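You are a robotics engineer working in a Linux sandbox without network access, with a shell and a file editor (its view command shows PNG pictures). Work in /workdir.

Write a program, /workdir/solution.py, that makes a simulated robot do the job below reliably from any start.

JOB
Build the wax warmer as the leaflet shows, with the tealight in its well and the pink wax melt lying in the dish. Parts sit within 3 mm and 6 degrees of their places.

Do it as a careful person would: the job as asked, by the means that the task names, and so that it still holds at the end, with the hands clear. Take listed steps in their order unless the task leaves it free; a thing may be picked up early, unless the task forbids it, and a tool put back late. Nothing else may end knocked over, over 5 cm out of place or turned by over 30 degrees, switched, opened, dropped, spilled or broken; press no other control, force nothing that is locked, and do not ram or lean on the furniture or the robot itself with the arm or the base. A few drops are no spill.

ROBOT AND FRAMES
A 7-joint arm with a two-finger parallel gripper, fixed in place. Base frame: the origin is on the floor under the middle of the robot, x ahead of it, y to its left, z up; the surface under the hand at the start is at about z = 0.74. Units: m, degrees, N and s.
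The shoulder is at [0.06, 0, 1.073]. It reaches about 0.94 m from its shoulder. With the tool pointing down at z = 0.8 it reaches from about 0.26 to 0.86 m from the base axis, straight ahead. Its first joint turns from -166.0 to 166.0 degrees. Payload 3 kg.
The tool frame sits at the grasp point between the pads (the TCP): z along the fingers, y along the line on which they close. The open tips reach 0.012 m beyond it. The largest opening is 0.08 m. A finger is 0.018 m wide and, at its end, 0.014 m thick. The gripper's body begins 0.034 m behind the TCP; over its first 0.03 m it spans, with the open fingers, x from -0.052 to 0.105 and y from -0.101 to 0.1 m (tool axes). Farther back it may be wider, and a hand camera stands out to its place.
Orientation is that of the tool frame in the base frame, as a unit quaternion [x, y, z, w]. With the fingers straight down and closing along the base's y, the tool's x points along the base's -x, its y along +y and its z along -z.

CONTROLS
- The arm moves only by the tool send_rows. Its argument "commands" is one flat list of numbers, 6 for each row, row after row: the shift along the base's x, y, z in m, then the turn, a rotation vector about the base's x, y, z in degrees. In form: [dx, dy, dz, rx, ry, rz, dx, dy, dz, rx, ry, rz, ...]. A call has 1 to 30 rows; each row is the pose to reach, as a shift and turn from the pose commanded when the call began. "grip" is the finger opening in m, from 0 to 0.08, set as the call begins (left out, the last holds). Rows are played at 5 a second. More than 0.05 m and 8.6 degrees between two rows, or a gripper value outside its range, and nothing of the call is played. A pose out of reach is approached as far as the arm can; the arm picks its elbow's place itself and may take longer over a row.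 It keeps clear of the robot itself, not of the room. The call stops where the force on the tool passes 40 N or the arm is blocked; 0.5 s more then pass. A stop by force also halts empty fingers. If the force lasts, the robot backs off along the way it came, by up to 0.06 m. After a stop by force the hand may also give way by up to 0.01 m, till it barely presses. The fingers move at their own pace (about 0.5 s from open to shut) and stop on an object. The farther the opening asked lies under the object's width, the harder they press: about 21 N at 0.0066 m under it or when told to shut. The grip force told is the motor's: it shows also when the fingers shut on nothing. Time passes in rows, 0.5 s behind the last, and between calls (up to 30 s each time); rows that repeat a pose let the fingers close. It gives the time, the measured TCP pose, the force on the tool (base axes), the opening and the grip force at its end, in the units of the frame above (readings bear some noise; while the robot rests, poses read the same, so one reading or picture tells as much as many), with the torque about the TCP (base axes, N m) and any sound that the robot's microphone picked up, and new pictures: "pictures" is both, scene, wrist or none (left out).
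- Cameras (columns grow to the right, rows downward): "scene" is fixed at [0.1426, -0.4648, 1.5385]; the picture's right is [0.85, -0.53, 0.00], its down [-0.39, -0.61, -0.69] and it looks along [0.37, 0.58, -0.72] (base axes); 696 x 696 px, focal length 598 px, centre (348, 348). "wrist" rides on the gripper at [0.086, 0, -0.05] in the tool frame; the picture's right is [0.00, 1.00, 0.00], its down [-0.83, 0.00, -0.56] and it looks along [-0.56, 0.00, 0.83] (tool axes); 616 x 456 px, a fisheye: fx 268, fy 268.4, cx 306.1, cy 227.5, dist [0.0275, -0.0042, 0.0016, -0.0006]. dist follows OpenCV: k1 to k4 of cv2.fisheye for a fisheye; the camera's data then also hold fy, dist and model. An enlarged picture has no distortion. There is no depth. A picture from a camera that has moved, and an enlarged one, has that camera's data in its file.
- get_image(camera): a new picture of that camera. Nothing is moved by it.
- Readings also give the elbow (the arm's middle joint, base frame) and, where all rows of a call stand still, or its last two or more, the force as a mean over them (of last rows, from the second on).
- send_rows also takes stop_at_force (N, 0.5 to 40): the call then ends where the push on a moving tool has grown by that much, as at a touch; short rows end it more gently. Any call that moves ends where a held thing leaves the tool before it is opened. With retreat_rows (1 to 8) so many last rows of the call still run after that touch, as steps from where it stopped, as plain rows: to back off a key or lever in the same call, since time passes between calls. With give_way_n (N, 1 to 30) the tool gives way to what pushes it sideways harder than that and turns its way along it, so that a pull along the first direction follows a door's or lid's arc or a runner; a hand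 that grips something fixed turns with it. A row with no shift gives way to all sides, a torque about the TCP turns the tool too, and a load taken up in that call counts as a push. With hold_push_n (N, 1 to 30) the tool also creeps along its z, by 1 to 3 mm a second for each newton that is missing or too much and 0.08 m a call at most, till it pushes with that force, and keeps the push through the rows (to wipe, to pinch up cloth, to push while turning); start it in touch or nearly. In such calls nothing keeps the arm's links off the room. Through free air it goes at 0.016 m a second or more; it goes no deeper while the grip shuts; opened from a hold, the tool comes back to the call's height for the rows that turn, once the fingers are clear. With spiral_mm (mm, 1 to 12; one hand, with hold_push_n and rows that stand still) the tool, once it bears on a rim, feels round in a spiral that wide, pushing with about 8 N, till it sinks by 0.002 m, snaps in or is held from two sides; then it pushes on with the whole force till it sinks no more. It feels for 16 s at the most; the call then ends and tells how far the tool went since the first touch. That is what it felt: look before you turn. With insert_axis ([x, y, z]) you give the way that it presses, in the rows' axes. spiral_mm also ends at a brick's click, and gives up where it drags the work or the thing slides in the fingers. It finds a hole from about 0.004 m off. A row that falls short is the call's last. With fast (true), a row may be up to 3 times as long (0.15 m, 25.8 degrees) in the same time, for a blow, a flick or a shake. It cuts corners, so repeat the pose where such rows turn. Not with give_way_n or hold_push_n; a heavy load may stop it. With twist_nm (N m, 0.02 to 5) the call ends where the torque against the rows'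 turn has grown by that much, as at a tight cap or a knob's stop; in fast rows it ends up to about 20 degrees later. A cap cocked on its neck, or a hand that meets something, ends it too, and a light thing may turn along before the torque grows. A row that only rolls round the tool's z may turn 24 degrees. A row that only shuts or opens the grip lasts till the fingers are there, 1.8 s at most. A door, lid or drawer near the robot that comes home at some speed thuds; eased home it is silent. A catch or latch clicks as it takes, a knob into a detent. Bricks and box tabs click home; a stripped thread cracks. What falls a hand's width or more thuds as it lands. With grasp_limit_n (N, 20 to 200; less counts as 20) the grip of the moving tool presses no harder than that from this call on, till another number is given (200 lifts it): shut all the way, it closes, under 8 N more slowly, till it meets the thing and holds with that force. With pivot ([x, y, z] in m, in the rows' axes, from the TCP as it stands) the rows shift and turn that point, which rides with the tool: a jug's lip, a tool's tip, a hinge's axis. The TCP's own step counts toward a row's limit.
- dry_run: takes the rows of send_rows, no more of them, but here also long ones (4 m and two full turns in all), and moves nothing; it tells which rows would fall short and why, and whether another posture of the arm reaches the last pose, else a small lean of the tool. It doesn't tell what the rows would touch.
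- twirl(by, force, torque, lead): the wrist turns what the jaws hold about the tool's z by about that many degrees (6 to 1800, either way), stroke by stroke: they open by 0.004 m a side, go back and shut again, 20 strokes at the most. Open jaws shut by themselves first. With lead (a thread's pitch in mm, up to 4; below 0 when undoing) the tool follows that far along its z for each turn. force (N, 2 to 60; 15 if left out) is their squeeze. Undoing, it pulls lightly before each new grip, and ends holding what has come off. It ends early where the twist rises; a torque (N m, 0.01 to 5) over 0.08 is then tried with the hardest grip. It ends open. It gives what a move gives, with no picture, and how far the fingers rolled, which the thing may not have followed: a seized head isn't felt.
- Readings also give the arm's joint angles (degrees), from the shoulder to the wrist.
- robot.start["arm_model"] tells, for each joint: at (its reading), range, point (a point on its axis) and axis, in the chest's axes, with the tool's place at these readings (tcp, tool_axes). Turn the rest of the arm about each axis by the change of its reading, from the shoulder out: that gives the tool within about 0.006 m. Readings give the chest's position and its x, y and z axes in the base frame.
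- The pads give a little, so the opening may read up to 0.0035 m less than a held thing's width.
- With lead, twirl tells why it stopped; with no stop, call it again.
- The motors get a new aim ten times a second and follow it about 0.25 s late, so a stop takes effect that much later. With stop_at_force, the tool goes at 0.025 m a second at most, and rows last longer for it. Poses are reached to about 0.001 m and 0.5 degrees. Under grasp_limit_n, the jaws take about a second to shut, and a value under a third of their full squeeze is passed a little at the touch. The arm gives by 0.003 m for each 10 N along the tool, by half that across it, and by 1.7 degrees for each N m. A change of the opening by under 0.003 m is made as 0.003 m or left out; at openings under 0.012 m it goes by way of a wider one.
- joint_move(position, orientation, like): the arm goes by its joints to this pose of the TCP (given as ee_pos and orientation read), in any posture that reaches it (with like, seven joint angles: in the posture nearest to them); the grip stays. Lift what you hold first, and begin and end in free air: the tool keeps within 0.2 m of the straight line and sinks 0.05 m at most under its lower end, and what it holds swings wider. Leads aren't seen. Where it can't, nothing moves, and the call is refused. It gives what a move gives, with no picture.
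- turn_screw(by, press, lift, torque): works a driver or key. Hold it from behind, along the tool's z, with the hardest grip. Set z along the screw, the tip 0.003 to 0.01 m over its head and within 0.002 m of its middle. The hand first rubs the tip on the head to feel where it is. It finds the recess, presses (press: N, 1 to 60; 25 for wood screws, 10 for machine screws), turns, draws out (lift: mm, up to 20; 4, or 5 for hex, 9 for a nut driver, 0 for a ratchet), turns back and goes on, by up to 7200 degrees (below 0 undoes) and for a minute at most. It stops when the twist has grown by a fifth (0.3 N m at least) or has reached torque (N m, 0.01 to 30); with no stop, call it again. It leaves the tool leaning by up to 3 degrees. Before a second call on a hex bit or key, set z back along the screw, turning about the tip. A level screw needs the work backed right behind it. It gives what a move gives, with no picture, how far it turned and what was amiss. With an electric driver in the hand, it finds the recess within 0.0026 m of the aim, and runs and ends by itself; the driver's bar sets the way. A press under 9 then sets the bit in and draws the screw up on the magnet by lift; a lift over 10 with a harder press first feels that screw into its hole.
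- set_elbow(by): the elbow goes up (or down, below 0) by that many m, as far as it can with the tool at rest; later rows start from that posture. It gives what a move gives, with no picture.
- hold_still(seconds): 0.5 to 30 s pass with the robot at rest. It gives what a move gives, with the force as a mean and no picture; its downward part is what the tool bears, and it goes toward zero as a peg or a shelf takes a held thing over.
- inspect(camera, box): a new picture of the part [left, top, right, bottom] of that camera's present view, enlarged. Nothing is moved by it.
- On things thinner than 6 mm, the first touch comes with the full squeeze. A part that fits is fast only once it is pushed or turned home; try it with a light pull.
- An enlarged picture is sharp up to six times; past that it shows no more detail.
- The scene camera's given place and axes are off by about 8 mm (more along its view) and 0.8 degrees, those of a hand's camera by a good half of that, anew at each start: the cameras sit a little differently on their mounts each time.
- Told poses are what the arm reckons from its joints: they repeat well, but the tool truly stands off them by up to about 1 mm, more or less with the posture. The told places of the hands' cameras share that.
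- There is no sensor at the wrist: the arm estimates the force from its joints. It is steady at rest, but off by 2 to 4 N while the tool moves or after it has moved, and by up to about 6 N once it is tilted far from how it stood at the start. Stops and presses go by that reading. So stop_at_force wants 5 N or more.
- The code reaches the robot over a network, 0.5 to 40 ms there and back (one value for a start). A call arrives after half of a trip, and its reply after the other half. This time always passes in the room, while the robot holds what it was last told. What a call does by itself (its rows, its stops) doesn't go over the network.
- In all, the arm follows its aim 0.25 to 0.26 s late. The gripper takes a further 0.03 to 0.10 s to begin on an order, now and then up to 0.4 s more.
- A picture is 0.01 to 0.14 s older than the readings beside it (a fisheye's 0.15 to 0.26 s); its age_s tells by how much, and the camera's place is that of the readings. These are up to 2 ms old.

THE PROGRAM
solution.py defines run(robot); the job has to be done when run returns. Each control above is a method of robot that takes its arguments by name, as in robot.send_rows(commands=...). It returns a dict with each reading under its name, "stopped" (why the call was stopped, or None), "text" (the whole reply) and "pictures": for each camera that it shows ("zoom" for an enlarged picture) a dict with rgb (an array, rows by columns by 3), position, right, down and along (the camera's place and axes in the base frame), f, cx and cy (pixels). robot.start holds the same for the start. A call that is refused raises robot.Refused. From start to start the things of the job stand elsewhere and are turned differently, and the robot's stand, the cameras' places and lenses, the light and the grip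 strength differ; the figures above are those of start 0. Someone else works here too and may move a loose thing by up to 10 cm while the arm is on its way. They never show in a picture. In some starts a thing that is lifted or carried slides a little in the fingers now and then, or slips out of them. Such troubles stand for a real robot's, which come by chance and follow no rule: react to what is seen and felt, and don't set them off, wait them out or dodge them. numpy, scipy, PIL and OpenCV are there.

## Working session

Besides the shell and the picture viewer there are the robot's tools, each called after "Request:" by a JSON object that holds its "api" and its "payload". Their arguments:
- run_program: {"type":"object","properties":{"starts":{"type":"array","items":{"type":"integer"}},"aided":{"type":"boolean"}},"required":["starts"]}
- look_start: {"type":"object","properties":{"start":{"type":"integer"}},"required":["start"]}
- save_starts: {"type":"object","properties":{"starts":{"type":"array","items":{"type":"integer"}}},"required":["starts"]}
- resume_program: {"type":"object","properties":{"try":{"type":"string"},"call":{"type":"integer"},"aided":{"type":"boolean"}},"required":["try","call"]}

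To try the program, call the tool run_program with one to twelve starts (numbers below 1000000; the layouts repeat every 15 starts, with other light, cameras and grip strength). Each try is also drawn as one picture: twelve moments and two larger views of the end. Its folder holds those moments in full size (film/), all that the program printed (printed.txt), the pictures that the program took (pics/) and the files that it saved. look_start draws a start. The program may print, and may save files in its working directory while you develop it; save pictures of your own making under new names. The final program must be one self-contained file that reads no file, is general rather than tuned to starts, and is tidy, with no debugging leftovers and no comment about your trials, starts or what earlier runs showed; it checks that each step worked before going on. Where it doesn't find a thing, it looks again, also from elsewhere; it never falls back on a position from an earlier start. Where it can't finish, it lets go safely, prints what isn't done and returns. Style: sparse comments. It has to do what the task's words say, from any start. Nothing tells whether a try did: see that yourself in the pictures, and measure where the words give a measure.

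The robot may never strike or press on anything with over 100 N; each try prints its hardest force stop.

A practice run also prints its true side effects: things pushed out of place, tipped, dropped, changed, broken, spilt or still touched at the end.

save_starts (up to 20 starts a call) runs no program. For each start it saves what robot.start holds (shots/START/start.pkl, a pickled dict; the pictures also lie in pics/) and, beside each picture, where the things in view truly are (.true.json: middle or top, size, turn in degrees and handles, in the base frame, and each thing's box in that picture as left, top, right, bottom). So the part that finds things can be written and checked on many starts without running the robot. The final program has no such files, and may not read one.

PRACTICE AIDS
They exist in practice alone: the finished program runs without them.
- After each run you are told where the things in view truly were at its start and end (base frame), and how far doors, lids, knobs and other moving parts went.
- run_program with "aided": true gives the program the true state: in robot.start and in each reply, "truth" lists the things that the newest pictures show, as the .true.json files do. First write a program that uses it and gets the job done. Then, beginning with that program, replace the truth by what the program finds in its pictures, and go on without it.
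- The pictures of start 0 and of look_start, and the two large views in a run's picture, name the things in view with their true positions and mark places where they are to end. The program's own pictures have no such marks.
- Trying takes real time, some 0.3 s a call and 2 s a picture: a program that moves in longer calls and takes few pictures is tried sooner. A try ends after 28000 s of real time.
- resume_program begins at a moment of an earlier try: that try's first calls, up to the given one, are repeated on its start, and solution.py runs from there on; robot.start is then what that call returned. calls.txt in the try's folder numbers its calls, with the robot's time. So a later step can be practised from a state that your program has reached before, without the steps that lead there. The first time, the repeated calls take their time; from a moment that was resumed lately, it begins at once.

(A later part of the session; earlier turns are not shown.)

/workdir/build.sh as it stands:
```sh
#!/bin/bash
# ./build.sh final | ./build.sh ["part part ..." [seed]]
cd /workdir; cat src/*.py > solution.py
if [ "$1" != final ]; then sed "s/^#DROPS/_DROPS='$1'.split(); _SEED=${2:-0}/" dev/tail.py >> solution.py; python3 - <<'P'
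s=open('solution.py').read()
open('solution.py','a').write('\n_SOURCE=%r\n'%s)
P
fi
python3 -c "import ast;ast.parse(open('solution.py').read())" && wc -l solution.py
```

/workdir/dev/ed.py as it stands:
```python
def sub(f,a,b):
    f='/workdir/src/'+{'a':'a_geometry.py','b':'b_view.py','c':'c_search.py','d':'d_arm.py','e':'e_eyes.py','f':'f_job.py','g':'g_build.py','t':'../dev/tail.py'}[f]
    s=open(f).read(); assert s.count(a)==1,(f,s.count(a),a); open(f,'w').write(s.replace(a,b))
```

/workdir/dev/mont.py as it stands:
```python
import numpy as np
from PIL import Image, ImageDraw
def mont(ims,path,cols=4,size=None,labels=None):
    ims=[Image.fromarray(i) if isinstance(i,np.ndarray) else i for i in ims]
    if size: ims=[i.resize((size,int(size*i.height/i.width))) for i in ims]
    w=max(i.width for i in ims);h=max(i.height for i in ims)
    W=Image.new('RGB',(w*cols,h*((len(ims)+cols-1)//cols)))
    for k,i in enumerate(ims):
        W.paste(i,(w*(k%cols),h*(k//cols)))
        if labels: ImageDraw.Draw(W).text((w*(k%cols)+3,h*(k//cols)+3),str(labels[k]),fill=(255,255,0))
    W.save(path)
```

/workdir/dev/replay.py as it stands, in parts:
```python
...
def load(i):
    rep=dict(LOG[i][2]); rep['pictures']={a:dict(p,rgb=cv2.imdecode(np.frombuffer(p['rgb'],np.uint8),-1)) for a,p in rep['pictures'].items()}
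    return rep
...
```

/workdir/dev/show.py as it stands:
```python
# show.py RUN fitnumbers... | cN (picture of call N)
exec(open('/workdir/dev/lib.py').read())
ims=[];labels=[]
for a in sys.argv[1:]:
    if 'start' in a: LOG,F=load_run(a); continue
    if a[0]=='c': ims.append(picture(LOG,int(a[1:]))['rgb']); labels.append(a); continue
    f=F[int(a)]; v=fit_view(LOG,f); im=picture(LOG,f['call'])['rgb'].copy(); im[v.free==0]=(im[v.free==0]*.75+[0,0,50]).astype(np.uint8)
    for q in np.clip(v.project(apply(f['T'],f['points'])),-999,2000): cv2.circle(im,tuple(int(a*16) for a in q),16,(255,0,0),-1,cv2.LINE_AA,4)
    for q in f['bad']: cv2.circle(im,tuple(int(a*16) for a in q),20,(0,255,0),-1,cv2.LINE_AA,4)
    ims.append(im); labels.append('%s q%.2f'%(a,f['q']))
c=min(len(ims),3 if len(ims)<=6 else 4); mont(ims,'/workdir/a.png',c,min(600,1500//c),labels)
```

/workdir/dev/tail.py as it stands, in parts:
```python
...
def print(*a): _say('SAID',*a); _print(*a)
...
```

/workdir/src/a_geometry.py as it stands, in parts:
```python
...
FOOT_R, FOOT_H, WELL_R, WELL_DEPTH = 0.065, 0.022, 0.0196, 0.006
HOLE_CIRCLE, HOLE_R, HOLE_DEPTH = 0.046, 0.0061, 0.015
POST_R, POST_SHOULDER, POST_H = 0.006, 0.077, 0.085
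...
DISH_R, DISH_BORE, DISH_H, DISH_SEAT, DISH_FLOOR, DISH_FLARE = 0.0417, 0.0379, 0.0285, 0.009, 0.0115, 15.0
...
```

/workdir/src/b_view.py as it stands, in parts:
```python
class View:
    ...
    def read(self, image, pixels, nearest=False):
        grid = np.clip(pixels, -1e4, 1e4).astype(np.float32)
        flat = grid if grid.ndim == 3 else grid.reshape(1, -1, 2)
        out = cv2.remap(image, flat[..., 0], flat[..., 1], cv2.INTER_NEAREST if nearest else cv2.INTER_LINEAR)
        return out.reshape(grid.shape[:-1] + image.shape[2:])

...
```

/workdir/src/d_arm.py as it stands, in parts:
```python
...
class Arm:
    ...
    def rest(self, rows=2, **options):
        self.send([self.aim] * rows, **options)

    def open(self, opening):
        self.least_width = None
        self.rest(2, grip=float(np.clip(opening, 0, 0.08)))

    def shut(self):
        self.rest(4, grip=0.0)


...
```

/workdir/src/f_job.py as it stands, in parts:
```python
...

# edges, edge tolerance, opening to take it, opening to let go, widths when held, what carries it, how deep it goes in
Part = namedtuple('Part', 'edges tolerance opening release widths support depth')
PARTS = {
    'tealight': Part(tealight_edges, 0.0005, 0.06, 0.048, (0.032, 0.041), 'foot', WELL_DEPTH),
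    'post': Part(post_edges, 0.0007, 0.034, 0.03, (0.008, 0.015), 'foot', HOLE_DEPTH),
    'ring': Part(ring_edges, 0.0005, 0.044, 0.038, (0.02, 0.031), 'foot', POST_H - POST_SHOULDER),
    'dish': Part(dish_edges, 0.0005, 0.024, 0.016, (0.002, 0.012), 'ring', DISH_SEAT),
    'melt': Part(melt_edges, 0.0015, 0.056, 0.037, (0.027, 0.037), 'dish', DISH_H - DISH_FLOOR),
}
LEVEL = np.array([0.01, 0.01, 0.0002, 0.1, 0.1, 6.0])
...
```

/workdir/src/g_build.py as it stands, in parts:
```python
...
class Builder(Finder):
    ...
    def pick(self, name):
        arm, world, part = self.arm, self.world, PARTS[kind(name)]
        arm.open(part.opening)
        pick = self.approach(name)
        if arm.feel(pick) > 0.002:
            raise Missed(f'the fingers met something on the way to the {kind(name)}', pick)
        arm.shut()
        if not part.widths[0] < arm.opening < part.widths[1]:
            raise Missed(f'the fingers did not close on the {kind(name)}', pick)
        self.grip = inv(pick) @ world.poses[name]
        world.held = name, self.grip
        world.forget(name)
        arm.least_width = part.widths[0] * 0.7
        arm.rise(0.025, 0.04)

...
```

```bash
cd /workdir; cat dev/tail.py dev/sum.sh; ls runs; ls runs/016_start23; grep -n -i "sound\|crack\|thud" runs/016_start2*/trace.txt | head -30
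```

```text
# ---- development tracing ----
import pickle as _pk, sys as _sys, traceback as _tb, time as _time
np.set_printoptions(precision=1, suppress=True, linewidth=200)
_LOG=[]; _FITS=[]; _TRACE=[]; _print=print
def _say(*a): _flush(); _TRACE.append(' '.join(str(x) for x in a))
def print(*a): _say('SAID',*a); _print(*a)
def _mm(T): return '%s lean %.1f yaw %.0f'%(place_of(T)*1e3,lean_of(T),yaw_of(T))
def _things(r):
    t=r.get('truth')
    return [] if not t else (t['things'] if isinstance(t,dict) else t)
_NAMES={'warmer foot':'foot','tealight':'tealight','dish ring':'ring','wax dish':'dish','wax melt':'melt','post holder':'holder','brass post':'post'}
_H=dict(foot=.022,tealight=.016,ring=.006,dish=.029,melt=.017,holder=.022,post=.085)
def _png(a): return cv2.imencode('.png',np.asarray(a))[1].tobytes()
class _Rec:
    def __init__(s,r): s.r=r; s.start=r.start; s.Refused=r.Refused; s.keep('start',{},r.start); s.truth={t['name']:t for t in _things(r.start)}; s.p=r.start['ee_pos']
    def keep(s,n,k,rep):
        c=dict(rep); c['pictures']={a:dict(p,rgb=_png(p['rgb'])) for a,p in rep.get('pictures',{}).items()}
        for p in rep.get('pictures',{}).values(): p['call']=len(_LOG)
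        _LOG.append((n,k,c))
    def __getattr__(s,n):
        f=getattr(s.r,n)
        def g(**k):
            if n=='send_rows' and _HOOK and 'stop_at_force' not in k and len(k['commands'])>=48:
                R=np.reshape(k['commands'],(-1,6)); j=max(1,min(len(R)-3,int(_HOOK.pop()*len(R))))
                f(commands=R[:j].ravel().tolist()); f(commands=(R[j:j+2]-R[j-1]).ravel().tolist(),grip=min(.08,s.w+_OPEN[0])); rep=f(commands=[0.]*18,grip=0.); rep['stopped']='dropped on purpose'; _say('DROP on purpose row',j,len(R))
            else: rep=f(**k)
            s.keep(n,k,rep); s.w=rep.get('grip_width',.08) if 'grip_width' in rep else getattr(s,'__dict__').get('w',.08)
            for t in _things(rep):
                if t['name']=='brass post' or n=='send_rows': continue
                o=s.truth.get(t['name']); s.truth[t['name']]=t
                if o and (norm(np.subtract(o['centre'],t['centre']))>.003 or abs(wrap(o['yaw']-t['yaw']))>4) and norm(np.subtract(t['centre'],s.p))>.09 and t['name']!='ring rest': _say('  MOVED',t['name'],o['centre'],t['centre'],o['yaw'],t['yaw'],t['tilt'])
            s.p=rep.get('ee_pos',s.p)
            if 'wrist_force' in rep and n not in('inspect','get_image'):
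                o={a:b for a,b in k.items() if a not in('commands','insert_axis')}
                ex=[l for l in rep['text'].split('\n') if l.split(':')[0] not in('time','ee_pos','orientation','wrist_force','ft_torque','grip_width','finger_force','joint angles','elbow','chest position','chest axes',"joints allow a turn about the tool's z of") and 'mean' not in l and not l.startswith('truth')]
                _say('  #%d t%.0f %s'%(len(_LOG)-1,rep['time'],'rows%d'%(len(k['commands'])//6) if 'commands' in k else n),o or '',np.array(rep['ee_pos'])*1e3,'F',np.array(rep['wrist_force']),'w%.1f'%(rep['grip_width']*1e3),' | '.join(ex).replace('the force on the tool changed by as much as was asked','force').replace("; the commanded pose now lies on the row's line, as far along as the tool got",'').replace('; the commanded pose is now the measured one','')[:300])
            return rep
        return g
_view0=View.__init__
def _view(s,picture,*a,**k): _view0(s,picture,*a,**k); s.call=picture.get('call',0)
View.__init__=_view
_fit0=Fit.__init__
def _fit(s,view,model,guess,*a,**k):
    _fit0(s,view,model,guess,*a,**k)
    fr_=_sys._getframe(1); who=fr_.f_code.co_name
    while 'name' not in fr_.f_locals and (fr_.f_code.co_name.startswith('<') or fr_.f_code.co_name in ('fit','best_fit')): fr_=fr_.f_back
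    who=fr_.f_code.co_name
    while 'name' not in fr_.f_locals and fr_.f_code.co_name!='calibrate' and fr_.f_back: fr_=fr_.f_back
    nm=kind(fr_.f_locals.get('name','foot'))
    if who=='measure_post_end' and guess[2,3]<.7625: nm='foot'
    fr=a[2] if who=='measure_load' else None
    rel=' d%s'%((place_of(s.T)-place_of(guess))*1e3) if fr is None else ' inhand d%s r%s'%((place_of(inv(fr)@s.T)-place_of(inv(fr)@guess))*1e3,Rotation.from_matrix((inv(fr)@s.T@inv(guess)@fr)[:3,:3]).as_rotvec(degrees=True))
    tr=[t for t in _things(_LOG[view.call][2]) if _NAMES.get(t['name'])==nm]; t=None
    if tr:
        c=apply(s.T,[0,0,_H[nm]/2]); t=min(tr,key=lambda t:norm(c-t['centre'])); rel+=' ERR%s tilt%s'%((c-t['centre'])*1e3,t['tilt'])
        if fr is not None: rel+=' TRUE%s'%((apply(inv(fr),t['centre'])-apply(inv(fr)@guess,[0,0,_H[nm]/2]))*1e3)
    s.line=('    fit%d @%d %s %s %s q%.2f e%.2f n%d %s%s'%(len(_FITS),view.call,who,nm,'zoom' if view.dist is None else 'wide',s.quality,s.evenness,s.count,_mm(s.T),rel))
    _FITS.append(dict(call=view.call,name=nm,who=who,guess=guess,args=a,kw=k,T=s.T,camera=view.T,free=_png(view.free),colour=view.table_colour,q=s.quality,truth=t,
                      points=np.vstack([e[0] for e in model(apply(inv(s.T),view.eye))]),bad=s.pixels[~s.inliers] if s.count else []))
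    _PEND.append(s)
Fit.__init__=_fit
_PEND=[]
def _flush():
    best={}
    for s in _PEND:
        key=(s.view.call,s.line.split()[3],s.line.split()[2]=='measure_load'); n=best.get(key,(0,None))
        best[key]=(n[0]+1,s if n[1] is None or getattr(s,'chosen',0) or (not getattr(n[1],'chosen',0) and (s.evenness>n[1].evenness+.1 if key[2] else s.count>n[1].count+3)) else n[1])
    _PEND.clear()
    for n,s in best.values(): _TRACE.append(s.line+(' x%d'%n if n>1 else ''))
_jf0=joint_fit
def joint_fit(views,model,guess,middle,tolerance):
    n=len(_PEND); m=len(_FITS); r=_jf0(views,model,guess,middle,tolerance); del _PEND[n:]; del _FITS[m:-2]
    c=apply(r[1],[0,0,middle]); tr=[t for v in views for t in _things(_LOG[v.call][2])]; t=min(tr,key=lambda t:norm(c-t['centre'])) if tr else None
    if r[0]>.35: _say('    joint fit%d %.2f %s'%(len(_FITS)-2,r[0],_mm(r[1])),'' if t is None else '%s ERR%s tilt%s'%(t['name'],(c-t['centre'])*1e3,t['tilt']))
    return r
_tr0=Trouble.__init__
def _tr(s,*a): _tr0(s,*a); _say('TROUBLE',type(s).__name__,*a)
Trouble.__init__=_tr
def _wrap(cls,n):
    f=getattr(cls,n)
    def g(s,*a,**k):
        _say(n,*[x for x in a if isinstance(x,str) or isinstance(x,list) and x and isinstance(x[0],str)])
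        r=f(s,*a,**k)
        if n=='take_stock': _say('   ',{a:[int(x) for x in place_of(T)*1e3] for a,T in s.world.poses.items()},'leaflet',None if s.world.leaflet is None else _mm(s.world.leaflet))
        if n=='calibrate': _say('    offset',s.eyes.offset*1e3,'mount',place_of(s.eyes.mount)*1e3,Rotation.from_matrix(s.eyes.mount[:3,:3]).as_rotvec(degrees=True)*10,_mm(s.world.poses['foot']))
        if n=='examine': _say('    examined',r,_mm(s.world.poses[a[0]]) if r else '')
        return r
    setattr(cls,n,g)
for _n in ('survey','take_stock','calibrate','find','pick','line_up','confirm','recover','put_down','examine','push_clear'):
    if hasattr(Builder,_n): _wrap(Builder,_n)
_HOOK=[]; _OPEN=[.02]; _DROPS=[]; _RNG=[]
_pick0=Builder.pick
def _pick(s,name):
    _pick0(s,name)
    if not _RNG: _RNG.append(np.random.default_rng(int(abs(_LOG[0][2]['pictures']['scene']['position'][0])*1e5)+_SEED))
    if name in _DROPS: _DROPS.remove(name); _HOOK.append(_RNG[0].uniform(.25,1)); _OPEN[0]=.04 if name in('dish','ring') else .02
Builder.pick=_pick
_SEED=0
#DROPS
_build0=Builder.build
def _build(s):
    try: _build0(s)
    except Trouble: raise
    except Exception: _say('CRASH',_tb.format_exc()[-900:]); raise
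Builder.build=_build
_run=run
def run(robot):
    t0=_time.process_time()
    try: _run(_Rec(robot))
    except Trouble as e: print('Trouble',e)
    except Exception: print(_tb.format_exc()[-600:])
    finally:
        _say('cpu %.0f calls %d'%(_time.process_time()-t0,len(_LOG)))
        if '_REPLAY' in globals(): _print('\n'.join(_TRACE))
        else: _pk.dump((_LOG,_FITS),open('log.pkl','wb')); open('source.txt','w').write(_SOURCE); open('trace.txt','w').write('\n'.join(_TRACE)+'\n')
#!/bin/bash
for d in "$@"; do for r in /workdir/runs/$d*; do echo "== $r $(grep -c spiral_mm $r/trace.txt) spirals $(grep ^cpu $r/trace.txt)"; grep -E "MOVED|CRASH|TROUBLE|SAID|DROP|^find|^put_down|^push_clear|sound|left the|slid|blocked|short" $r/trace.txt | cut -c1-${W:-170}; done; done
002_start7
003_start7
004_start7
007_start7
009_start0
009_start1
009_start2
009_start3
009_start4
009_start5
010_start10
010_start11
010_start12
010_start13
010_start14
010_start6
010_start8
010_start9
011_start0
011_start1
011_start12
011_start14
011_start6
011_start9
012_start1
013_start1
014_start1
014_start14
014_start15
014_start16
014_start17
014_start18
014_start19
014_start20
015_start0
016_start18
016_start21
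016_start22
016_start23
calls.txt
film
film.png
log.pkl
pics
printed.txt
solution.py
source.txt
trace.txt
```

```bash
cd /workdir; cat runs/016_start23/printed.txt; grep -n -A22 "^pick tealight" runs/016_start23/trace.txt | cut -c1-220; for r in runs/01*; do echo $r $(grep -A14 "^pick tealight" $r/trace.txt | grep "'grip': 0.0}" | head -1 | grep -o "w[0-9.]*\s*$\|w[0-9][0-9.]* ") ; done
```

```text
26:pick tealight
27-  #20 t35 rows2 {'grip': 0.06} [480.8  12.9 872. ] F [ 0.2  1.3 -1.2] w60.0 
28-  #21 t38 rows16  [642.7 -13.8 866.6] F [-1.  0.  0.] w60.0 
29-  #22 t41 rows10  [715.3 -26.1 841.4] F [-1.3 -0.5  0.5] w60.0 
30-    fit23 @23 fit tealight zoom q0.97 e0.98 n95 [715.2 -26.4 740. ] lean 0.0 yaw 2 d[-0.3  0.2 -0. ] ERR[ 0.2 -0.4 -0. ] tilt0
31-  #24 t43 rows8  [715.5 -26.4 777.4] F [-0.1 -0.6 -0.3] w60.0 
32-    fit24 @25 fit tealight zoom q0.96 e0.97 n94 [715.5 -26.1 739.9] lean 0.1 yaw 4 d[ 0.3  0.3 -0. ] ERR[ 0.5 -0.1 -0.1] tilt0
33-  #26 t44 rows3  [715.5 -26.3 777.5] F [-0.1 -0.6 -0.3] w60.0 
34-  #27 t46 rows4 {'stop_at_force': 7.0} [714.9 -26.3 761.3] F [-0.7  0.2  0.6] w60.0 
35-  #28 t47 rows4 {'grip': 0.0} [714.9 -26.4 761.2] F [-0.7  0.1  0.6] w33.3 
36-  #29 t49 rows8  [715.2 -25.8 786.2] F [-1.3 -1.4 -1.1] w33.3 
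37-line_up tealight
38-  #30 t53 rows17  [479.    4.8 812.9] F [-0.4 -0.7 -0.8] w33.3 
39-    fit25 @31 fit foot zoom q1.00 e1.00 n134 [479.6   4.2 739.8] lean 0.0 yaw 14 d[-0.1 -0.2 -0.2] ERR[-0.4  0.2 -0.2] tilt0
40-    fit26 @32 measure_load tealight wide q0.61 e0.59 n43 [480.8   4.9 790.1] lean 0.4 yaw 4 inhand d[-1.8  0.2  1.4] r[-0.1 -0.5 -0. ] ERR[ 0.7 -0.2 -1.9] tilt0 TRUE[-1.   0.3 -0.5] x4
41-  #33 t55 rows3  [478.7   4.2 814. ] F [-0.8 -0.8 -1.1] w33.3 
42-  #34 t56 rows5 {'stop_at_force': 7.0} [478.1   4.2 792.5] F [-0.6 -0.9  1.4] w33.3 
43-  #35 t57 rows2  [478.    4.2 792.6] F [-0.5 -1.   1.3] w33.3 
44-    fit30 @36 fit foot zoom q0.96 e0.98 n133 [479.6   4.3 739.6] lean 0.1 yaw 14 d[-0.   0.1 -0.1] ERR[-0.4  0.3 -0.4] tilt0
45-    fit31 @37 measure_load tealight wide q0.49 e0.53 n35 [479.9   4.1 769.7] lean 2.0 yaw 4 inhand d[-2.1  0.2  1.5] r[-0.6 -2.4 -0. ] ERR[ 1.6  0.1 -1.3] tilt1 TRUE[-0.1 -0.1  0.2] x4
46-  #38 t58 rows3  [478.1   4.3 788.2] F [-0.3 -0.8  1. ] w33.3 
47-  #39 t63 rows18 {'stop_at_force': 7.0} [478.9   4.3 780.3] F [ 2.9 -1.5  1.8] w33.3 
48-  #40 t64 rows4 {'stop_at_force': 7.0} [478.6   4.6 777.4] F [ 2.9 -1.4  5.4] w33.3 
runs/010_start10 w36.2
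runs/010_start11 w36.0
runs/010_start12 w35.2
runs/010_start13 w35.7
runs/010_start14 w36.2
runs/010_start6 w36.4
runs/010_start8
runs/010_start9 w36.2
runs/011_start0 w36.5
runs/011_start1 w36.3
runs/011_start12 w35.2
runs/011_start14 w36.2
runs/011_start6 w36.4
runs/011_start9 w36.0
runs/012_start1
runs/013_start1
runs/014_start1 w36.3
runs/014_start14 w36.2
runs/014_start15 w34.8
runs/014_start16 w35.7
runs/014_start17 w35.8
runs/014_start18 w36.4
runs/014_start19 w36.2
runs/014_start20 w36.4
runs/015_start0
runs/016_start18 w36.4
runs/016_start21 w34.3
runs/016_start22 w36.3
runs/016_start23 w33.3grep: runs/012_start1/trace.txt: No such file or directory
grep: runs/013_start1/trace.txt: No such file or directory
grep: runs/015_start0/trace.txt: No such file or directory
```

View /workdir/runs/016_start23/film.png

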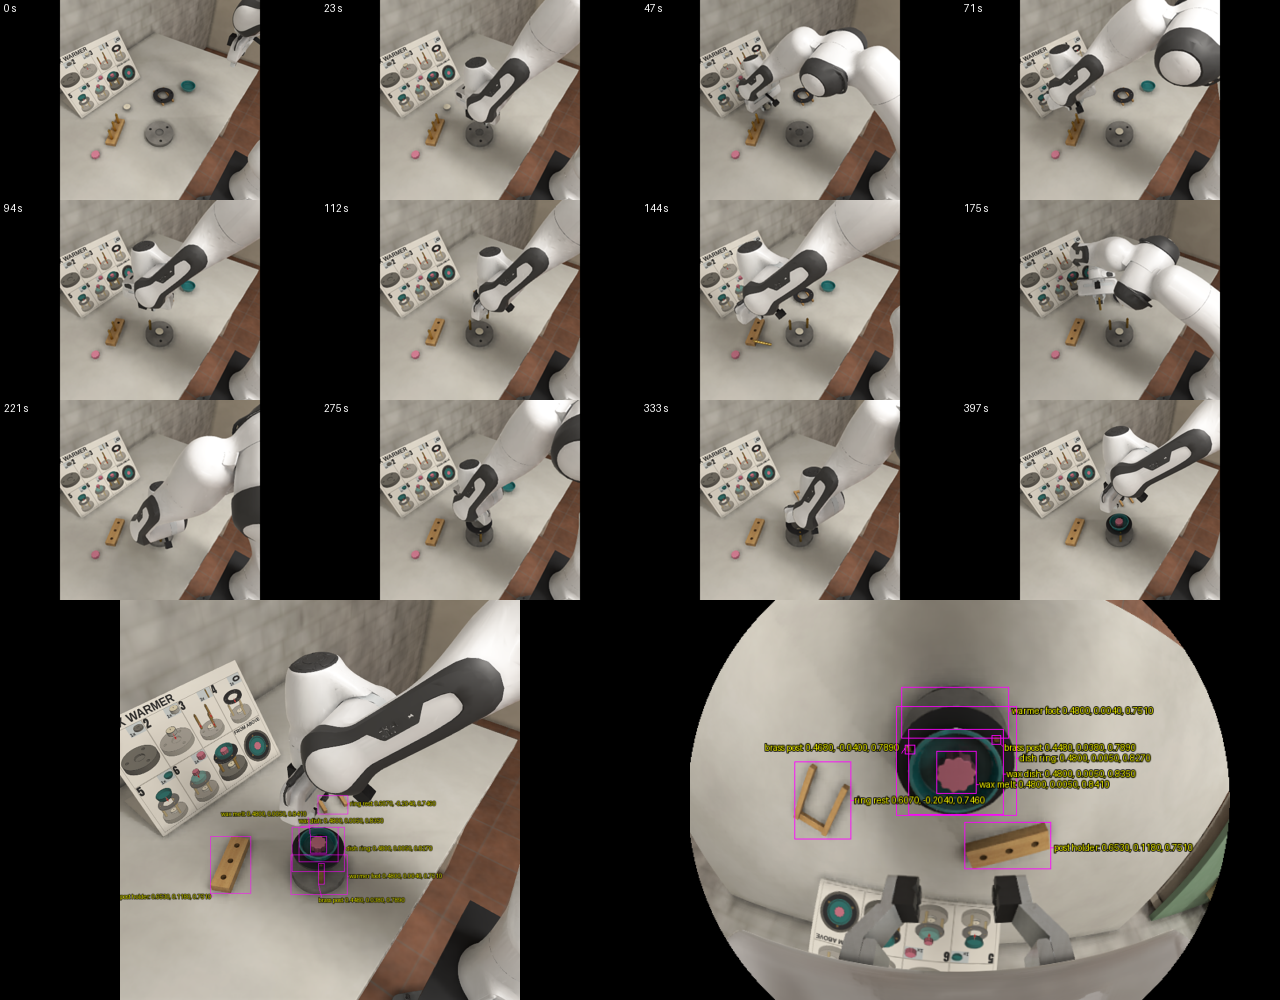

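```bash
cd /workdir; cat > /tmp/ff.py <<'E'
import pickle,glob,sys
for r in sorted(glob.glob('runs/01[46]_*')):
    try: L,F=pickle.load(open(r+'/log.pkl','rb'))
    except Exception: continue
    o=[]
    for n,k,c in L:
        if k.get('grip')==0.0: o.append('%.1f/%.0fN'%(c['grip_width']*1e3,c['finger_force']))
    print(r[5:],' '.join(o))
E
python3 /tmp/ff.py; sed -n 48,60p runs/016_start23/trace.txt | cut -c1-200; python3 dev/show.py 016_start23 26 c32 c25 c37 2>&1 | tail -2
```

```text
014_start1 36.3/26N 12.1/26N 11.7/26N 11.7/26N 25.7/26N 4.3/26N 5.9/26N 33.1/26N
014_start14 36.2/28N 12.0/28N 11.5/28N 12.0/28N 25.5/28N 5.0/28N 33.0/28N
014_start15 34.8/40N 11.9/40N 11.3/40N 11.9/40N 25.4/40N 4.9/40N 32.4/40N
014_start16 35.7/39N 12.0/40N 11.5/39N 11.8/40N 25.5/39N 4.0/38N 32.5/39N
014_start17 35.8/42N 12.0/42N 11.3/42N 11.8/42N 25.2/42N 4.2/42N 32.8/42N
014_start18 36.4/30N 12.0/30N 11.5/30N
014_start19 36.2/23N 12.1/23N 11.5/23N 12.1/23N 25.6/23N 4.9/23N 32.6/23N
014_start20 36.4/32N 11.9/32N 11.5/32N 11.9/32N 25.9/32N 4.6/32N 33.3/32N
016_start18 36.4/30N 12.0/30N 11.9/30N 11.5/30N 12.0/30N 11.8/30N 11.9/30N 25.6/30N 5.2/30N 33.0/30N
016_start21 34.3/40N 12.0/44N 11.4/44N 12.0/44N 12.0/44N 25.5/44N 4.9/44N 33.0/45N
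016_start22 36.3/24N 12.0/24N 10.9/24N 12.0/24N 11.5/24N 0.0/18N 11.1/24N 12.0/24N 11.8/24N 25.4/23N 4.8/24N 32.5/24N
016_start23 33.3/35N 11.8/41N 11.4/41N 11.7/40N 11.0/41N 11.8/42N 25.0/41N 25.8/41N 4.8/41N 33.0/40N
  #40 t64 rows4 {'stop_at_force': 7.0} [478.6   4.6 777.4] F [ 2.9 -1.4  5.4] w33.3 
  #41 t65 rows2 {'grip': 0.048} [478.6   4.7 777.4] F [ 0.7 -0.3  1.4] w48.2 
  #42 t67 rows7  [477.4   4.4 815.7] F [-0.6 -0.3 -1.7] w48.2 
confirm tealight
    fit35 @43 fit foot zoom q1.00 e1.00 n142 [479.4   4.4 739.6] lean 0.1 yaw 14 d[-0.2  0.1 -0.1] ERR[-0.6  0.4 -0.4] tilt0
    fit36 @44 confirm tealight zoom q0.79 e0.79 n57 [478.7   5.2 755.6] lean 0.0 yaw 12 d[-0.7  0.8 -0. ] ERR[-0.3  0.2 -0.4] tilt0
pick post1
  #45 t69 rows2 {'grip': 0.034} [477.4   4.4 815.6] F [-0.5 -0.4 -1.7] w34.2 
  #46 t71 rows10  [668.7  74.5 888.4] F [-0.8  0.5  0.7] w34.2 
    fit37 @47 fit holder zoom q1.00 e1.00 n113 [653.  118.4 739.7] lean 0.0 yaw 116 d[ 1.4  2.3 -0.3] ERR[ 0.   0.4 -0.3] tilt0
  #48 t73 rows6  [672.2  78.5 850.9] F [-0.8 -0.2  1.2] w34.2 
    fit38 @49 fit holder zoom q1.00 e1.00 n112 [653.2 118.2 739.6] lean 0.0 yaw 116 d[ 0.2 -0.1 -0.2] ERR[ 0.2  0.2 -0.4] tilt0
  #50 t74 rows3  [672.2  78.5 851. ] F [-0.8 -0.2  1.2] w34.2 
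```

```bash
cd /workdir; cat > /tmp/e.py <<'E'
exec(open('dev/ed.py').read())
sub('d','''    def shut(self):
        self.rest(4, grip=0.0)''','''    def shut(self, squeeze=30):
        self.rest(5, grip=0.0, grasp_limit_n=squeeze)''')
sub('f','''# edges, edge tolerance, opening to take it, opening to let go, widths when held, what carries it, how deep it goes in
Part = namedtuple('Part', 'edges tolerance opening release widths support depth')
PARTS = {
    'tealight': Part(tealight_edges, 0.0005, 0.06, 0.048, (0.032, 0.041), 'foot', WELL_DEPTH),
    'post': Part(post_edges, 0.0007, 0.034, 0.03, (0.008, 0.015), 'foot', HOLE_DEPTH),
    'ring': Part(ring_edges, 0.0005, 0.044, 0.038, (0.02, 0.031), 'foot', POST_H - POST_SHOULDER),
    'dish': Part(dish_edges, 0.0005, 0.024, 0.016, (0.002, 0.012), 'ring', DISH_SEAT),
    'melt': Part(melt_edges, 0.0015, 0.056, 0.037, (0.027, 0.037), 'dish', DISH_H - DISH_FLOOR),
}''','''# Its edges and their tolerance, the openings to take it and to let it go, the grip force, its widths when held,
# what carries it, and how deep it goes in.
Part = namedtuple('Part', 'edges tolerance opening release squeeze widths support depth')
PARTS = {
    'tealight': Part(tealight_edges, 0.0005, 0.06, 0.048, 20, (0.032, 0.041), 'foot', WELL_DEPTH),
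    'post': Part(post_edges, 0.0007, 0.034, 0.03, 40, (0.008, 0.015), 'foot', HOLE_DEPTH),
    'ring': Part(ring_edges, 0.0005, 0.044, 0.038, 40, (0.02, 0.031), 'foot', POST_H - POST_SHOULDER),
    'dish': Part(dish_edges, 0.0005, 0.024, 0.016, 30, (0.002, 0.012), 'ring', DISH_SEAT),
    'melt': Part(melt_edges, 0.0015, 0.056, 0.037, 20, (0.027, 0.037), 'dish', DISH_H - DISH_FLOOR),
}''')
sub('g','''        arm.shut()
        if not part.widths''','''        arm.shut(part.squeeze)
        if not part.widths''')
E
python3 /tmp/e.py; ./build.sh "post1 post2 post3"
```

```text
1984 solution.py
```

Request:
{"api": "run_program", "payload": {"starts": [23], "aided": true}}

```text
start 23: the program ran to its end; ended at 400 s after 266 calls; force stops 0; side effects: none; picture: runs/017_start23/film.png
truly, at the start (base frame, m): warmer foot middle [0.48, 0.004, 0.751], turned 44.0 degrees; brass post middle [0.634, 0.159, 0.788], turned -64.0 degrees; brass post middle [0.653, 0.118, 0.788], turned -64.0 degrees; brass post middle [0.673, 0.078, 0.788], turned -64.0 degrees; tealight middle [0.715, -0.026, 0.748], turned -81.0 degrees; dish ring middle [0.611, -0.209, 0.755], turned -97.0 degrees; wax dish middle [0.535, -0.347, 0.755], turned 122.0 degrees; wax melt middle [0.639, 0.253, 0.748], turned 75.0 degrees
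truly, at the end (base frame, m): warmer foot middle [0.48, 0.004, 0.751], turned 44.0 degrees; brass post middle [0.448, 0.037, 0.789], turned -13.0 degrees; brass post middle [0.467, -0.04, 0.789], turned -36.0 degrees; dish ring middle [0.48, 0.004, 0.827], turned -76.0 degrees; wax dish middle [0.479, 0.003, 0.835], turned 148.0 degrees; wax melt middle [0.48, 0.003, 0.841], turned 35.0 degrees; post holder middle [0.653, 0.118, 0.751], turned -65.0 degrees; ring rest middle [0.608, -0.206, 0.746], turned -119.0 degrees
```

```bash
cd /workdir; W=130 dev/sum.sh 017; python3 - <<'E'
import pickle
L,F=pickle.load(open('runs/017_start23/log.pkl','rb'))
print([ '%.1f/%.0fN'%(c['grip_width']*1e3,c['finger_force']) for n,k,c in L if k.get('grip')==0.0])
E
grep -A14 "^pick tealight" runs/017_start23/trace.txt | tail -7 | cut -c1-200; ./build.sh "tealight ring dish melt" 1
```

```text
== /workdir/runs/017_start23 0 spirals cpu 24 calls 261
DROP on purpose row 11 14
TROUBLE Dropped it slipped out of the fingers
find post1
DROP on purpose row 13 17
TROUBLE Dropped it slipped out of the fingers
find post2
DROP on purpose row 5 17
TROUBLE Dropped it slipped out of the fingers
find post3
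put_down
find post3
put_down
find post3
['36.3/18N', '11.8/41N', '11.4/41N', '11.8/41N', '10.9/41N', '10.9/41N', '12.0/41N', '25.0/41N', '5.0/25N', '33.4/19N']
  #27 t45 rows4 {'stop_at_force': 7.0} [715.4 -26.2 761. ] F [-0.4  0.1  0.8] w60.0 
  #28 t48 rows5 {'grip': 0.0, 'grasp_limit_n': 20} [715.5 -26.2 761.1] F [-0.5  0.2  0.8] w36.3 
  #29 t50 rows8  [714.8 -25.9 786. ] F [-1.  -0.7 -2.3] w36.3 
line_up tealight
  #30 t54 rows17  [479.4   3.9 813.2] F [-0.2  0.8 -0.4] w36.3 
    fit25 @31 fit foot zoom q0.99 e1.00 n132 [479.6   4.2 739.8] lean 0.0 yaw 14 d[ 0.  -0.1 -0.2] ERR[-0.4  0.2 -0.2] tilt0
    fit26 @32 measure_load tealight wide q0.83 e0.87 n62 [480.2   4.1 791.1] lean 0.8 yaw -1 inhand d[-0.7  0.3  0.7] r[-0.8 -0.3 -0. ] ERR[ 1.1  0.  -0.9] tilt0 TRUE[ 0.4  0.1 -0.2] x4
1984 solution.py
```

Request:
{"api": "run_program", "payload": {"starts": [24,25,26,27], "aided": true}}

```text
start 24: the program ran to its end; ended at 541 s after 341 calls; force stops 0; side effects: none; picture: runs/018_start24/film.png
truly, at the start (base frame, m): warmer foot middle [0.399, 0.541, 0.751], turned -136.0 degrees; brass post middle [0.286, 0.746, 0.788], turned -30.0 degrees; brass post middle [0.325, 0.724, 0.788], turned -30.0 degrees; brass post middle [0.363, 0.701, 0.788], turned -30.0 degrees; tealight middle [0.268, 0.572, 0.748], turned -37.0 degrees; dish ring middle [0.535, 0.419, 0.755], turned 4.0 degrees; wax dish middle [0.69, 0.328, 0.755], turned -98.0 degrees; wax melt middle [0.454, 0.737, 0.748], turned 11.0 degrees; ring rest middle [0.535, 0.419, 0.746], turned -16.0 degrees; post holder middle [0.325, 0.724, 0.751], turned -30.0 degrees
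truly, at the end (base frame, m): warmer foot middle [0.399, 0.541, 0.751], turned -136.0 degrees; brass post middle [0.286, 0.746, 0.788], turned -30.0 degrees; brass post middle [0.325, 0.724, 0.788], turned -30.0 degrees; brass post middle [0.363, 0.701, 0.788], turned -30.0 degrees; tealight middle [0.274, 0.582, 0.748], turned 157.0 degrees; dish ring middle [0.535, 0.419, 0.755], turned 4.0 degrees; wax dish middle [0.69, 0.328, 0.755], turned -98.0 degrees; wax melt middle [0.454, 0.737, 0.748], turned 11.0 degrees
Stopped: the tealight was not found. Not set in: tealight, post1, post2, post3, ring, dish, melt.

start 25: the program ran to its end; ended at 514 s after 329 calls; force stops 0; side effects: none; picture: runs/018_start25/film.png
truly, at the start (base frame, m): warmer foot middle [0.391, 0.4, 0.751], turned 38.0 degrees; brass post middle [0.351, 0.671, 0.788], turned -46.0 degrees; brass post middle [0.382, 0.639, 0.788], turned -46.0 degrees; brass post middle [0.413, 0.606, 0.788], turned -46.0 degrees; tealight middle [0.42, 0.752, 0.748], turned 104.0 degrees; dish ring middle [0.551, 0.306, 0.755], turned -28.0 degrees; wax dish middle [0.692, 0.21, 0.755], turned -153.0 degrees; wax melt middle [0.489, 0.461, 0.748], turned 66.0 degrees
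truly, at the end (base frame, m): warmer foot middle [0.391, 0.4, 0.751], turned 38.0 degrees; brass post middle [0.351, 0.671, 0.788], turned -46.0 degrees; brass post middle [0.382, 0.639, 0.788], turned -46.0 degrees; brass post middle [0.413, 0.606, 0.788], turned -46.0 degrees; tealight middle [0.35, 0.541, 0.748], turned -129.0 degrees; dish ring middle [0.551, 0.306, 0.755], turned -28.0 degrees; wax dish middle [0.692, 0.21, 0.755], turned -153.0 degrees; wax melt middle [0.489, 0.461, 0.748], turned 66.0 degrees
Stopped: the tealight was not found. Not set in: tealight, post1, post2, post3, ring, dish, melt.

start 26: the program ran to its end; ended at 922 s after 628 calls; force stops 0; side effects: none; picture: runs/018_start26/film.png
truly, at the start (base frame, m): warmer foot middle [0.469, 0.46, 0.751], turned -60.0 degrees; brass post middle [0.467, 0.631, 0.788], turned -44.0 degrees; brass post middle [0.5, 0.6, 0.788], turned -44.0 degrees; brass post middle [0.532, 0.569, 0.788], turned -44.0 degrees; tealight middle [0.412, 0.786, 0.748], turned -116.0 degrees; dish ring middle [0.62, 0.36, 0.755], turned -42.0 degrees; wax dish middle [0.605, 0.142, 0.755], turned 140.0 degrees; wax melt middle [0.296, 0.423, 0.748], turned -3.0 degrees
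truly, at the end (base frame, m): warmer foot middle [0.469, 0.46, 0.751], turned -61.0 degrees; brass post middle [0.468, 0.414, 0.789], turned -51.0 degrees; brass post middle [0.429, 0.483, 0.789], turned -154.0 degrees; brass post middle [0.509, 0.482, 0.789], turned -84.0 degrees; tealight middle [0.469, 0.46, 0.764], turned 78.0 degrees; dish ring middle [0.476, 0.453, 0.835], turned -60.0 degrees; wax dish middle [0.605, 0.142, 0.755], turned 140.0 degrees; wax melt middle [0.296, 0.423, 0.748], turned -3.0 degrees; ring rest middle [0.618, 0.359, 0.746], turned -62.0 degrees; post holder middle [0.5, 0.6, 0.751], turned -44.0 degrees; leaflet middle [0.709, 0.654, 0.873], turned -32.0 degrees
Stopped: the ring was not found. Not set in: ring, dish, melt.

start 27: the program ran to its end; ended at 531 s after 329 calls; force stops 0; side effects: none; picture: runs/018_start27/film.png
truly, at the start (base frame, m): warmer foot middle [0.447, 0.557, 0.751], turned -50.0 degrees; brass post middle [0.194, 0.696, 0.788], turned -28.0 degrees; brass post middle [0.234, 0.674, 0.788], turned -28.0 degrees; brass post middle [0.273, 0.653, 0.788], turned -28.0 degrees; tealight middle [0.291, 0.791, 0.748], turned -128.0 degrees; dish ring middle [0.528, 0.35, 0.755], turned -33.0 degrees; wax dish middle [0.737, 0.375, 0.755], turned -35.0 degrees; wax melt middle [0.348, 0.675, 0.748], turned 25.0 degrees; post holder middle [0.234, 0.674, 0.751], turned -28.0 degrees
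truly, at the end (base frame, m): 
Stopped: the tealight was not found. Not set in: tealight, post1, post2, post3, ring, dish, melt.
```

```bash
cd /workdir; W=130 dev/sum.sh 018 | head -70; grep -n -A40 "^DROP" runs/018_start24/trace.txt | cut -c1-190 | head -48; cat dev/show.py; cat dev/lib.py
```

```text
== /workdir/runs/018_start24 0 spirals cpu 110 calls 340
DROP on purpose row 6 14
TROUBLE Dropped it slipped out of the fingers
find tealight
  MOVED tealight [0.268, 0.572, 0.748] [0.274, 0.582, 0.748] -37.0 157.0 180
TROUBLE Trouble the tealight was not found
find tealight
TROUBLE Trouble the tealight was not found
find tealight
TROUBLE Trouble the tealight was not found
find tealight
TROUBLE Trouble the tealight was not found
find tealight
TROUBLE Trouble the tealight was not found
find tealight
TROUBLE Trouble the tealight was not found
find tealight
TROUBLE Trouble the tealight was not found
find tealight
TROUBLE Trouble the tealight was not found
find tealight
TROUBLE Trouble the tealight was not found
find tealight
TROUBLE Trouble the tealight was not found
find tealight
TROUBLE Trouble the tealight was not found
SAID Stopped: the tealight was not found. Not set in: tealight, post1, post2, post3, ring, dish, melt.
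== /workdir/runs/018_start25 0 spirals cpu 109 calls 328
DROP on purpose row 15 22
TROUBLE Dropped it slipped out of the fingers
find tealight
  MOVED tealight [0.42, 0.752, 0.748] [0.35, 0.541, 0.748] 104.0 -129.0 180
TROUBLE Trouble the tealight was not found
find tealight
TROUBLE Trouble the tealight was not found
find tealight
TROUBLE Trouble the tealight was not found
find tealight
TROUBLE Trouble the tealight was not found
find tealight
TROUBLE Trouble the tealight was not found
find tealight
TROUBLE Trouble the tealight was not found
find tealight
TROUBLE Trouble the tealight was not found
find tealight
TROUBLE Trouble the tealight was not found
find tealight
TROUBLE Trouble the tealight was not found
find tealight
TROUBLE Trouble the tealight was not found
find tealight
TROUBLE Trouble the tealight was not found
SAID Stopped: the tealight was not found. Not set in: tealight, post1, post2, post3, ring, dish, melt.
== /workdir/runs/018_start26 0 spirals cpu 60 calls 625
DROP on purpose row 9 21
TROUBLE Dropped it slipped out of the fingers
find tealight
  MOVED tealight [0.412, 0.786, 0.748] [0.404, 0.767, 0.748] -116.0 -142.0 0
TROUBLE Missed the post did not go in
TROUBLE Missed the post did not go in
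TROUBLE Missed the post did not go in
DROP on purpose row 11 14
TROUBLE Dropped it slipped out of the fingers
find ring
TROUBLE Trouble the ring was not found
find ring
TROUBLE Trouble the ring was not found
find ring
TROUBLE Trouble the ring was not found
38:DROP on purpose row 6 14
39-  #30 t57 rows14  [369.7 547.7 871.3] F [-0.1  0.5  0.6] w0.3 
40-TROUBLE Dropped it slipped out of the fingers
41-recover tealight
42-  #31 t58 rows2 {'grip': 0.048} [369.7 547.7 871.3] F [0.  0.6 0.5] w48.3 
43-  #32 t60 rows9  [369.6 547.3 911.2] F [ 0.1  0.4 -1.2] w48.3 
44-find tealight
45-examine tealight
46-  #33 t62 rows4  [369.7 547.2 888. ] F [-1.  -0.1 -0.4] w48.3 
47-  MOVED tealight [0.268, 0.572, 0.748] [0.274, 0.582, 0.748] -37.0 157.0 180
48-  #35 t66 rows18  [369.7 547.5 888.2] F [0.3 0.6 0.7] w48.3 
49-    examined False 
50-survey
51-  #38 t70 rows16  [ 390.1  263.3 1010. ] F [ 0.7  1.  -0.8] w48.3 
52-  #39 t72 rows5  [ 393.3  217.6 1029.4] F [-0.4  1.   0.3] w48.3 
53-  #41 t74 rows9  [ 244.6  376.6 1030. ] F [ 0.8 -0.4  0. ] w48.3 
54-  #43 t77 rows9  [  38.8  447.8 1029.9] F [-0.5  0.1 -0.8] w48.3 
55-survey
56-  #46 t81 rows6  [  46.2  527.5 1030. ] F [ 0.1  0.2 -0.7] w48.3 
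57-  #48 t84 rows10  [ 288.4  444.5 1030.2] F [ 0.5  0.8 -0.7] w48.3 
58-  #50 t86 rows10  [ 463.2  256.4 1030.1] F [-0.1  0.3 -0.3] w48.3 
59-survey
60-  #53 t91 rows8  [ 332.2  183.6 1029.6] F [ 0.4  0.7 -1. ] w48.3 
61-  #55 t94 rows9  [ 206.7  318.3 1030.2] F [-0.1  0.6 -0.9] w48.3 
62-  #57 t96 rows9  [  32.4  378.1 1029.5] F [0.1 0.2 0.5] w48.3 
63-TROUBLE Trouble the tealight was not found
64-recover tealight
65-  #59 t100 rows2 {'grip': 0.0523} [  32.6  378.1 1029.5] F [0.  0.3 0.5] w52.4 
66-  #60 t102 rows9  [  32.8  378.3 1069.8] F [-0.4  0.8 -0.7] w52.4 
67-find tealight
68-examine tealight
69-  #61 t105 rows14  [369.9 547.  887.9] F [ 0.9  0.3 -0.8] w52.4 
70-  #63 t110 rows18  [370.2 547.5 888.2] F [ 0.7  0.3 -0.1] w52.4 
71-    examined False 
72-survey
73-  #66 t114 rows16  [ 390.6  263.3 1010. ] F [-1.   0.5 -0.9] w52.4 
74-  #67 t115 rows5  [ 393.2  217.9 1029.8] F [-0.4  1.5 -0.8] w52.4 
75-  #69 t118 rows9  [ 244.9  377.2 1030. ] F [-1.   0.2  0.1] w52.4 
76-  #71 t120 rows9  [  38.7  447.6 1030. ] F [ 1.3  0.2 -0.5] w52.4 
77-survey
78-  #74 t125 rows6  [  46.3  527.6 1030. ] F [0.7 1.3 0.6] w52.4 
# show.py RUN fitnumbers... | cN (picture of call N)
exec(open('/workdir/dev/lib.py').read())
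ims=[];labels=[]
for a in sys.argv[1:]:
    if 'start' in a: LOG,F=load_run(a); continue
    if a[0]=='c': ims.append(picture(LOG,int(a[1:]))['rgb']); labels.append(a); continue
    f=F[int(a)]; v=fit_view(LOG,f); im=picture(LOG,f['call'])['rgb'].copy(); im[v.free==0]=(im[v.free==0]*.75+[0,0,50]).astype(np.uint8)
    for q in np.clip(v.project(apply(f['T'],f['points'])),-999,2000): cv2.circle(im,tuple(int(a*16) for a in q),16,(255,0,0),-1,cv2.LINE_AA,4)
    for q in f['bad']: cv2.circle(im,tuple(int(a*16) for a in q),20,(0,255,0),-1,cv2.LINE_AA,4)
    ims.append(im); labels.append('%s q%.2f'%(a,f['q']))
c=min(len(ims),3 if len(ims)<=6 else 4); mont(ims,'/workdir/a.png',c,min(600,1500//c),labels)
import glob,sys,pickle,json,time,os
sys.path.insert(0,'/workdir/dev')
from mont import mont
for f in sorted(glob.glob('/workdir/src/*.py')): exec(compile(open(f).read(),f,'exec'))
np.set_printoptions(precision=4,suppress=True,linewidth=170)
def img(v): return np.clip(v.rgb*170,0,255).astype(np.uint8)
def overlay(v,model,T,fit=None):
    im=img(v); im[v.free==0]=(im[v.free==0]*.6+[0,0,70]).astype(np.uint8)
    for P,_,_,_ in model(apply(inv(T),v.eye)):
        for q in np.clip(v.project(apply(T,P)),-999,2000): cv2.circle(im,tuple(int(a*16) for a in q),14,(255,0,0),-1,cv2.LINE_AA,4)
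    if fit is not None and fit.count:
        for q in fit.pixels[~fit.inliers]: cv2.circle(im,tuple(int(a*16) for a in q),18,(0,255,0),-1,cv2.LINE_AA,4)
    return im
NAMES={'warmer foot':'foot','tealight':'tealight','dish ring':'ring','wax dish':'dish','wax melt':'melt','post holder':'holder','brass post':'post'}
def layout(s):
    T={}
    for c in('scene','wrist'):
        for t in json.load(open(f'/workdir/shots/{s%15}/pics/000_{c}.true.json'))['things']:
            if t['name'] in NAMES and (c=='scene' or t['name']!='brass post'): T.setdefault(NAMES[t['name']],[]).append(t)
    T['holder']=[T['post'][1]]
    return T

class FakeRobot:
    def __init__(s,n): s.start=pickle.load(open(f'/workdir/shots/{n}/start.pkl','rb'))
def builder(n):
    b=Builder(FakeRobot(n)); L=layout(n)
    for k in('foot','tealight','ring','dish','melt'):
        t=L[k][0]; b.note(k,upright(t['centre'][:2]+[t['foot_top_z'][0]],t['yaw']+90))
    t=L['holder'][0]; b.note('holder',upright(t['centre'][:2]+[TABLE],t['yaw']))
    b.world.leaflet=find_leaflet(View(b.arm.robot.start['pictures']['scene']))[1]
    return b
def load_run(prefix):
    return pickle.load(open(glob.glob(f'/workdir/runs/{prefix}')[0]+'/log.pkl','rb'))
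def unpng(b): return cv2.imdecode(np.frombuffer(b,np.uint8),cv2.IMREAD_UNCHANGED)
def picture(LOG,i):
    p=list(LOG[i][2]['pictures'].values())[-1]; return dict(p,rgb=unpng(p['rgb']))
def fit_view(LOG,f):
    v=View(picture(LOG,f['call']),table_colour=f['colour']); v.T=f['camera']; v.free=unpng(f['free']); return v
```

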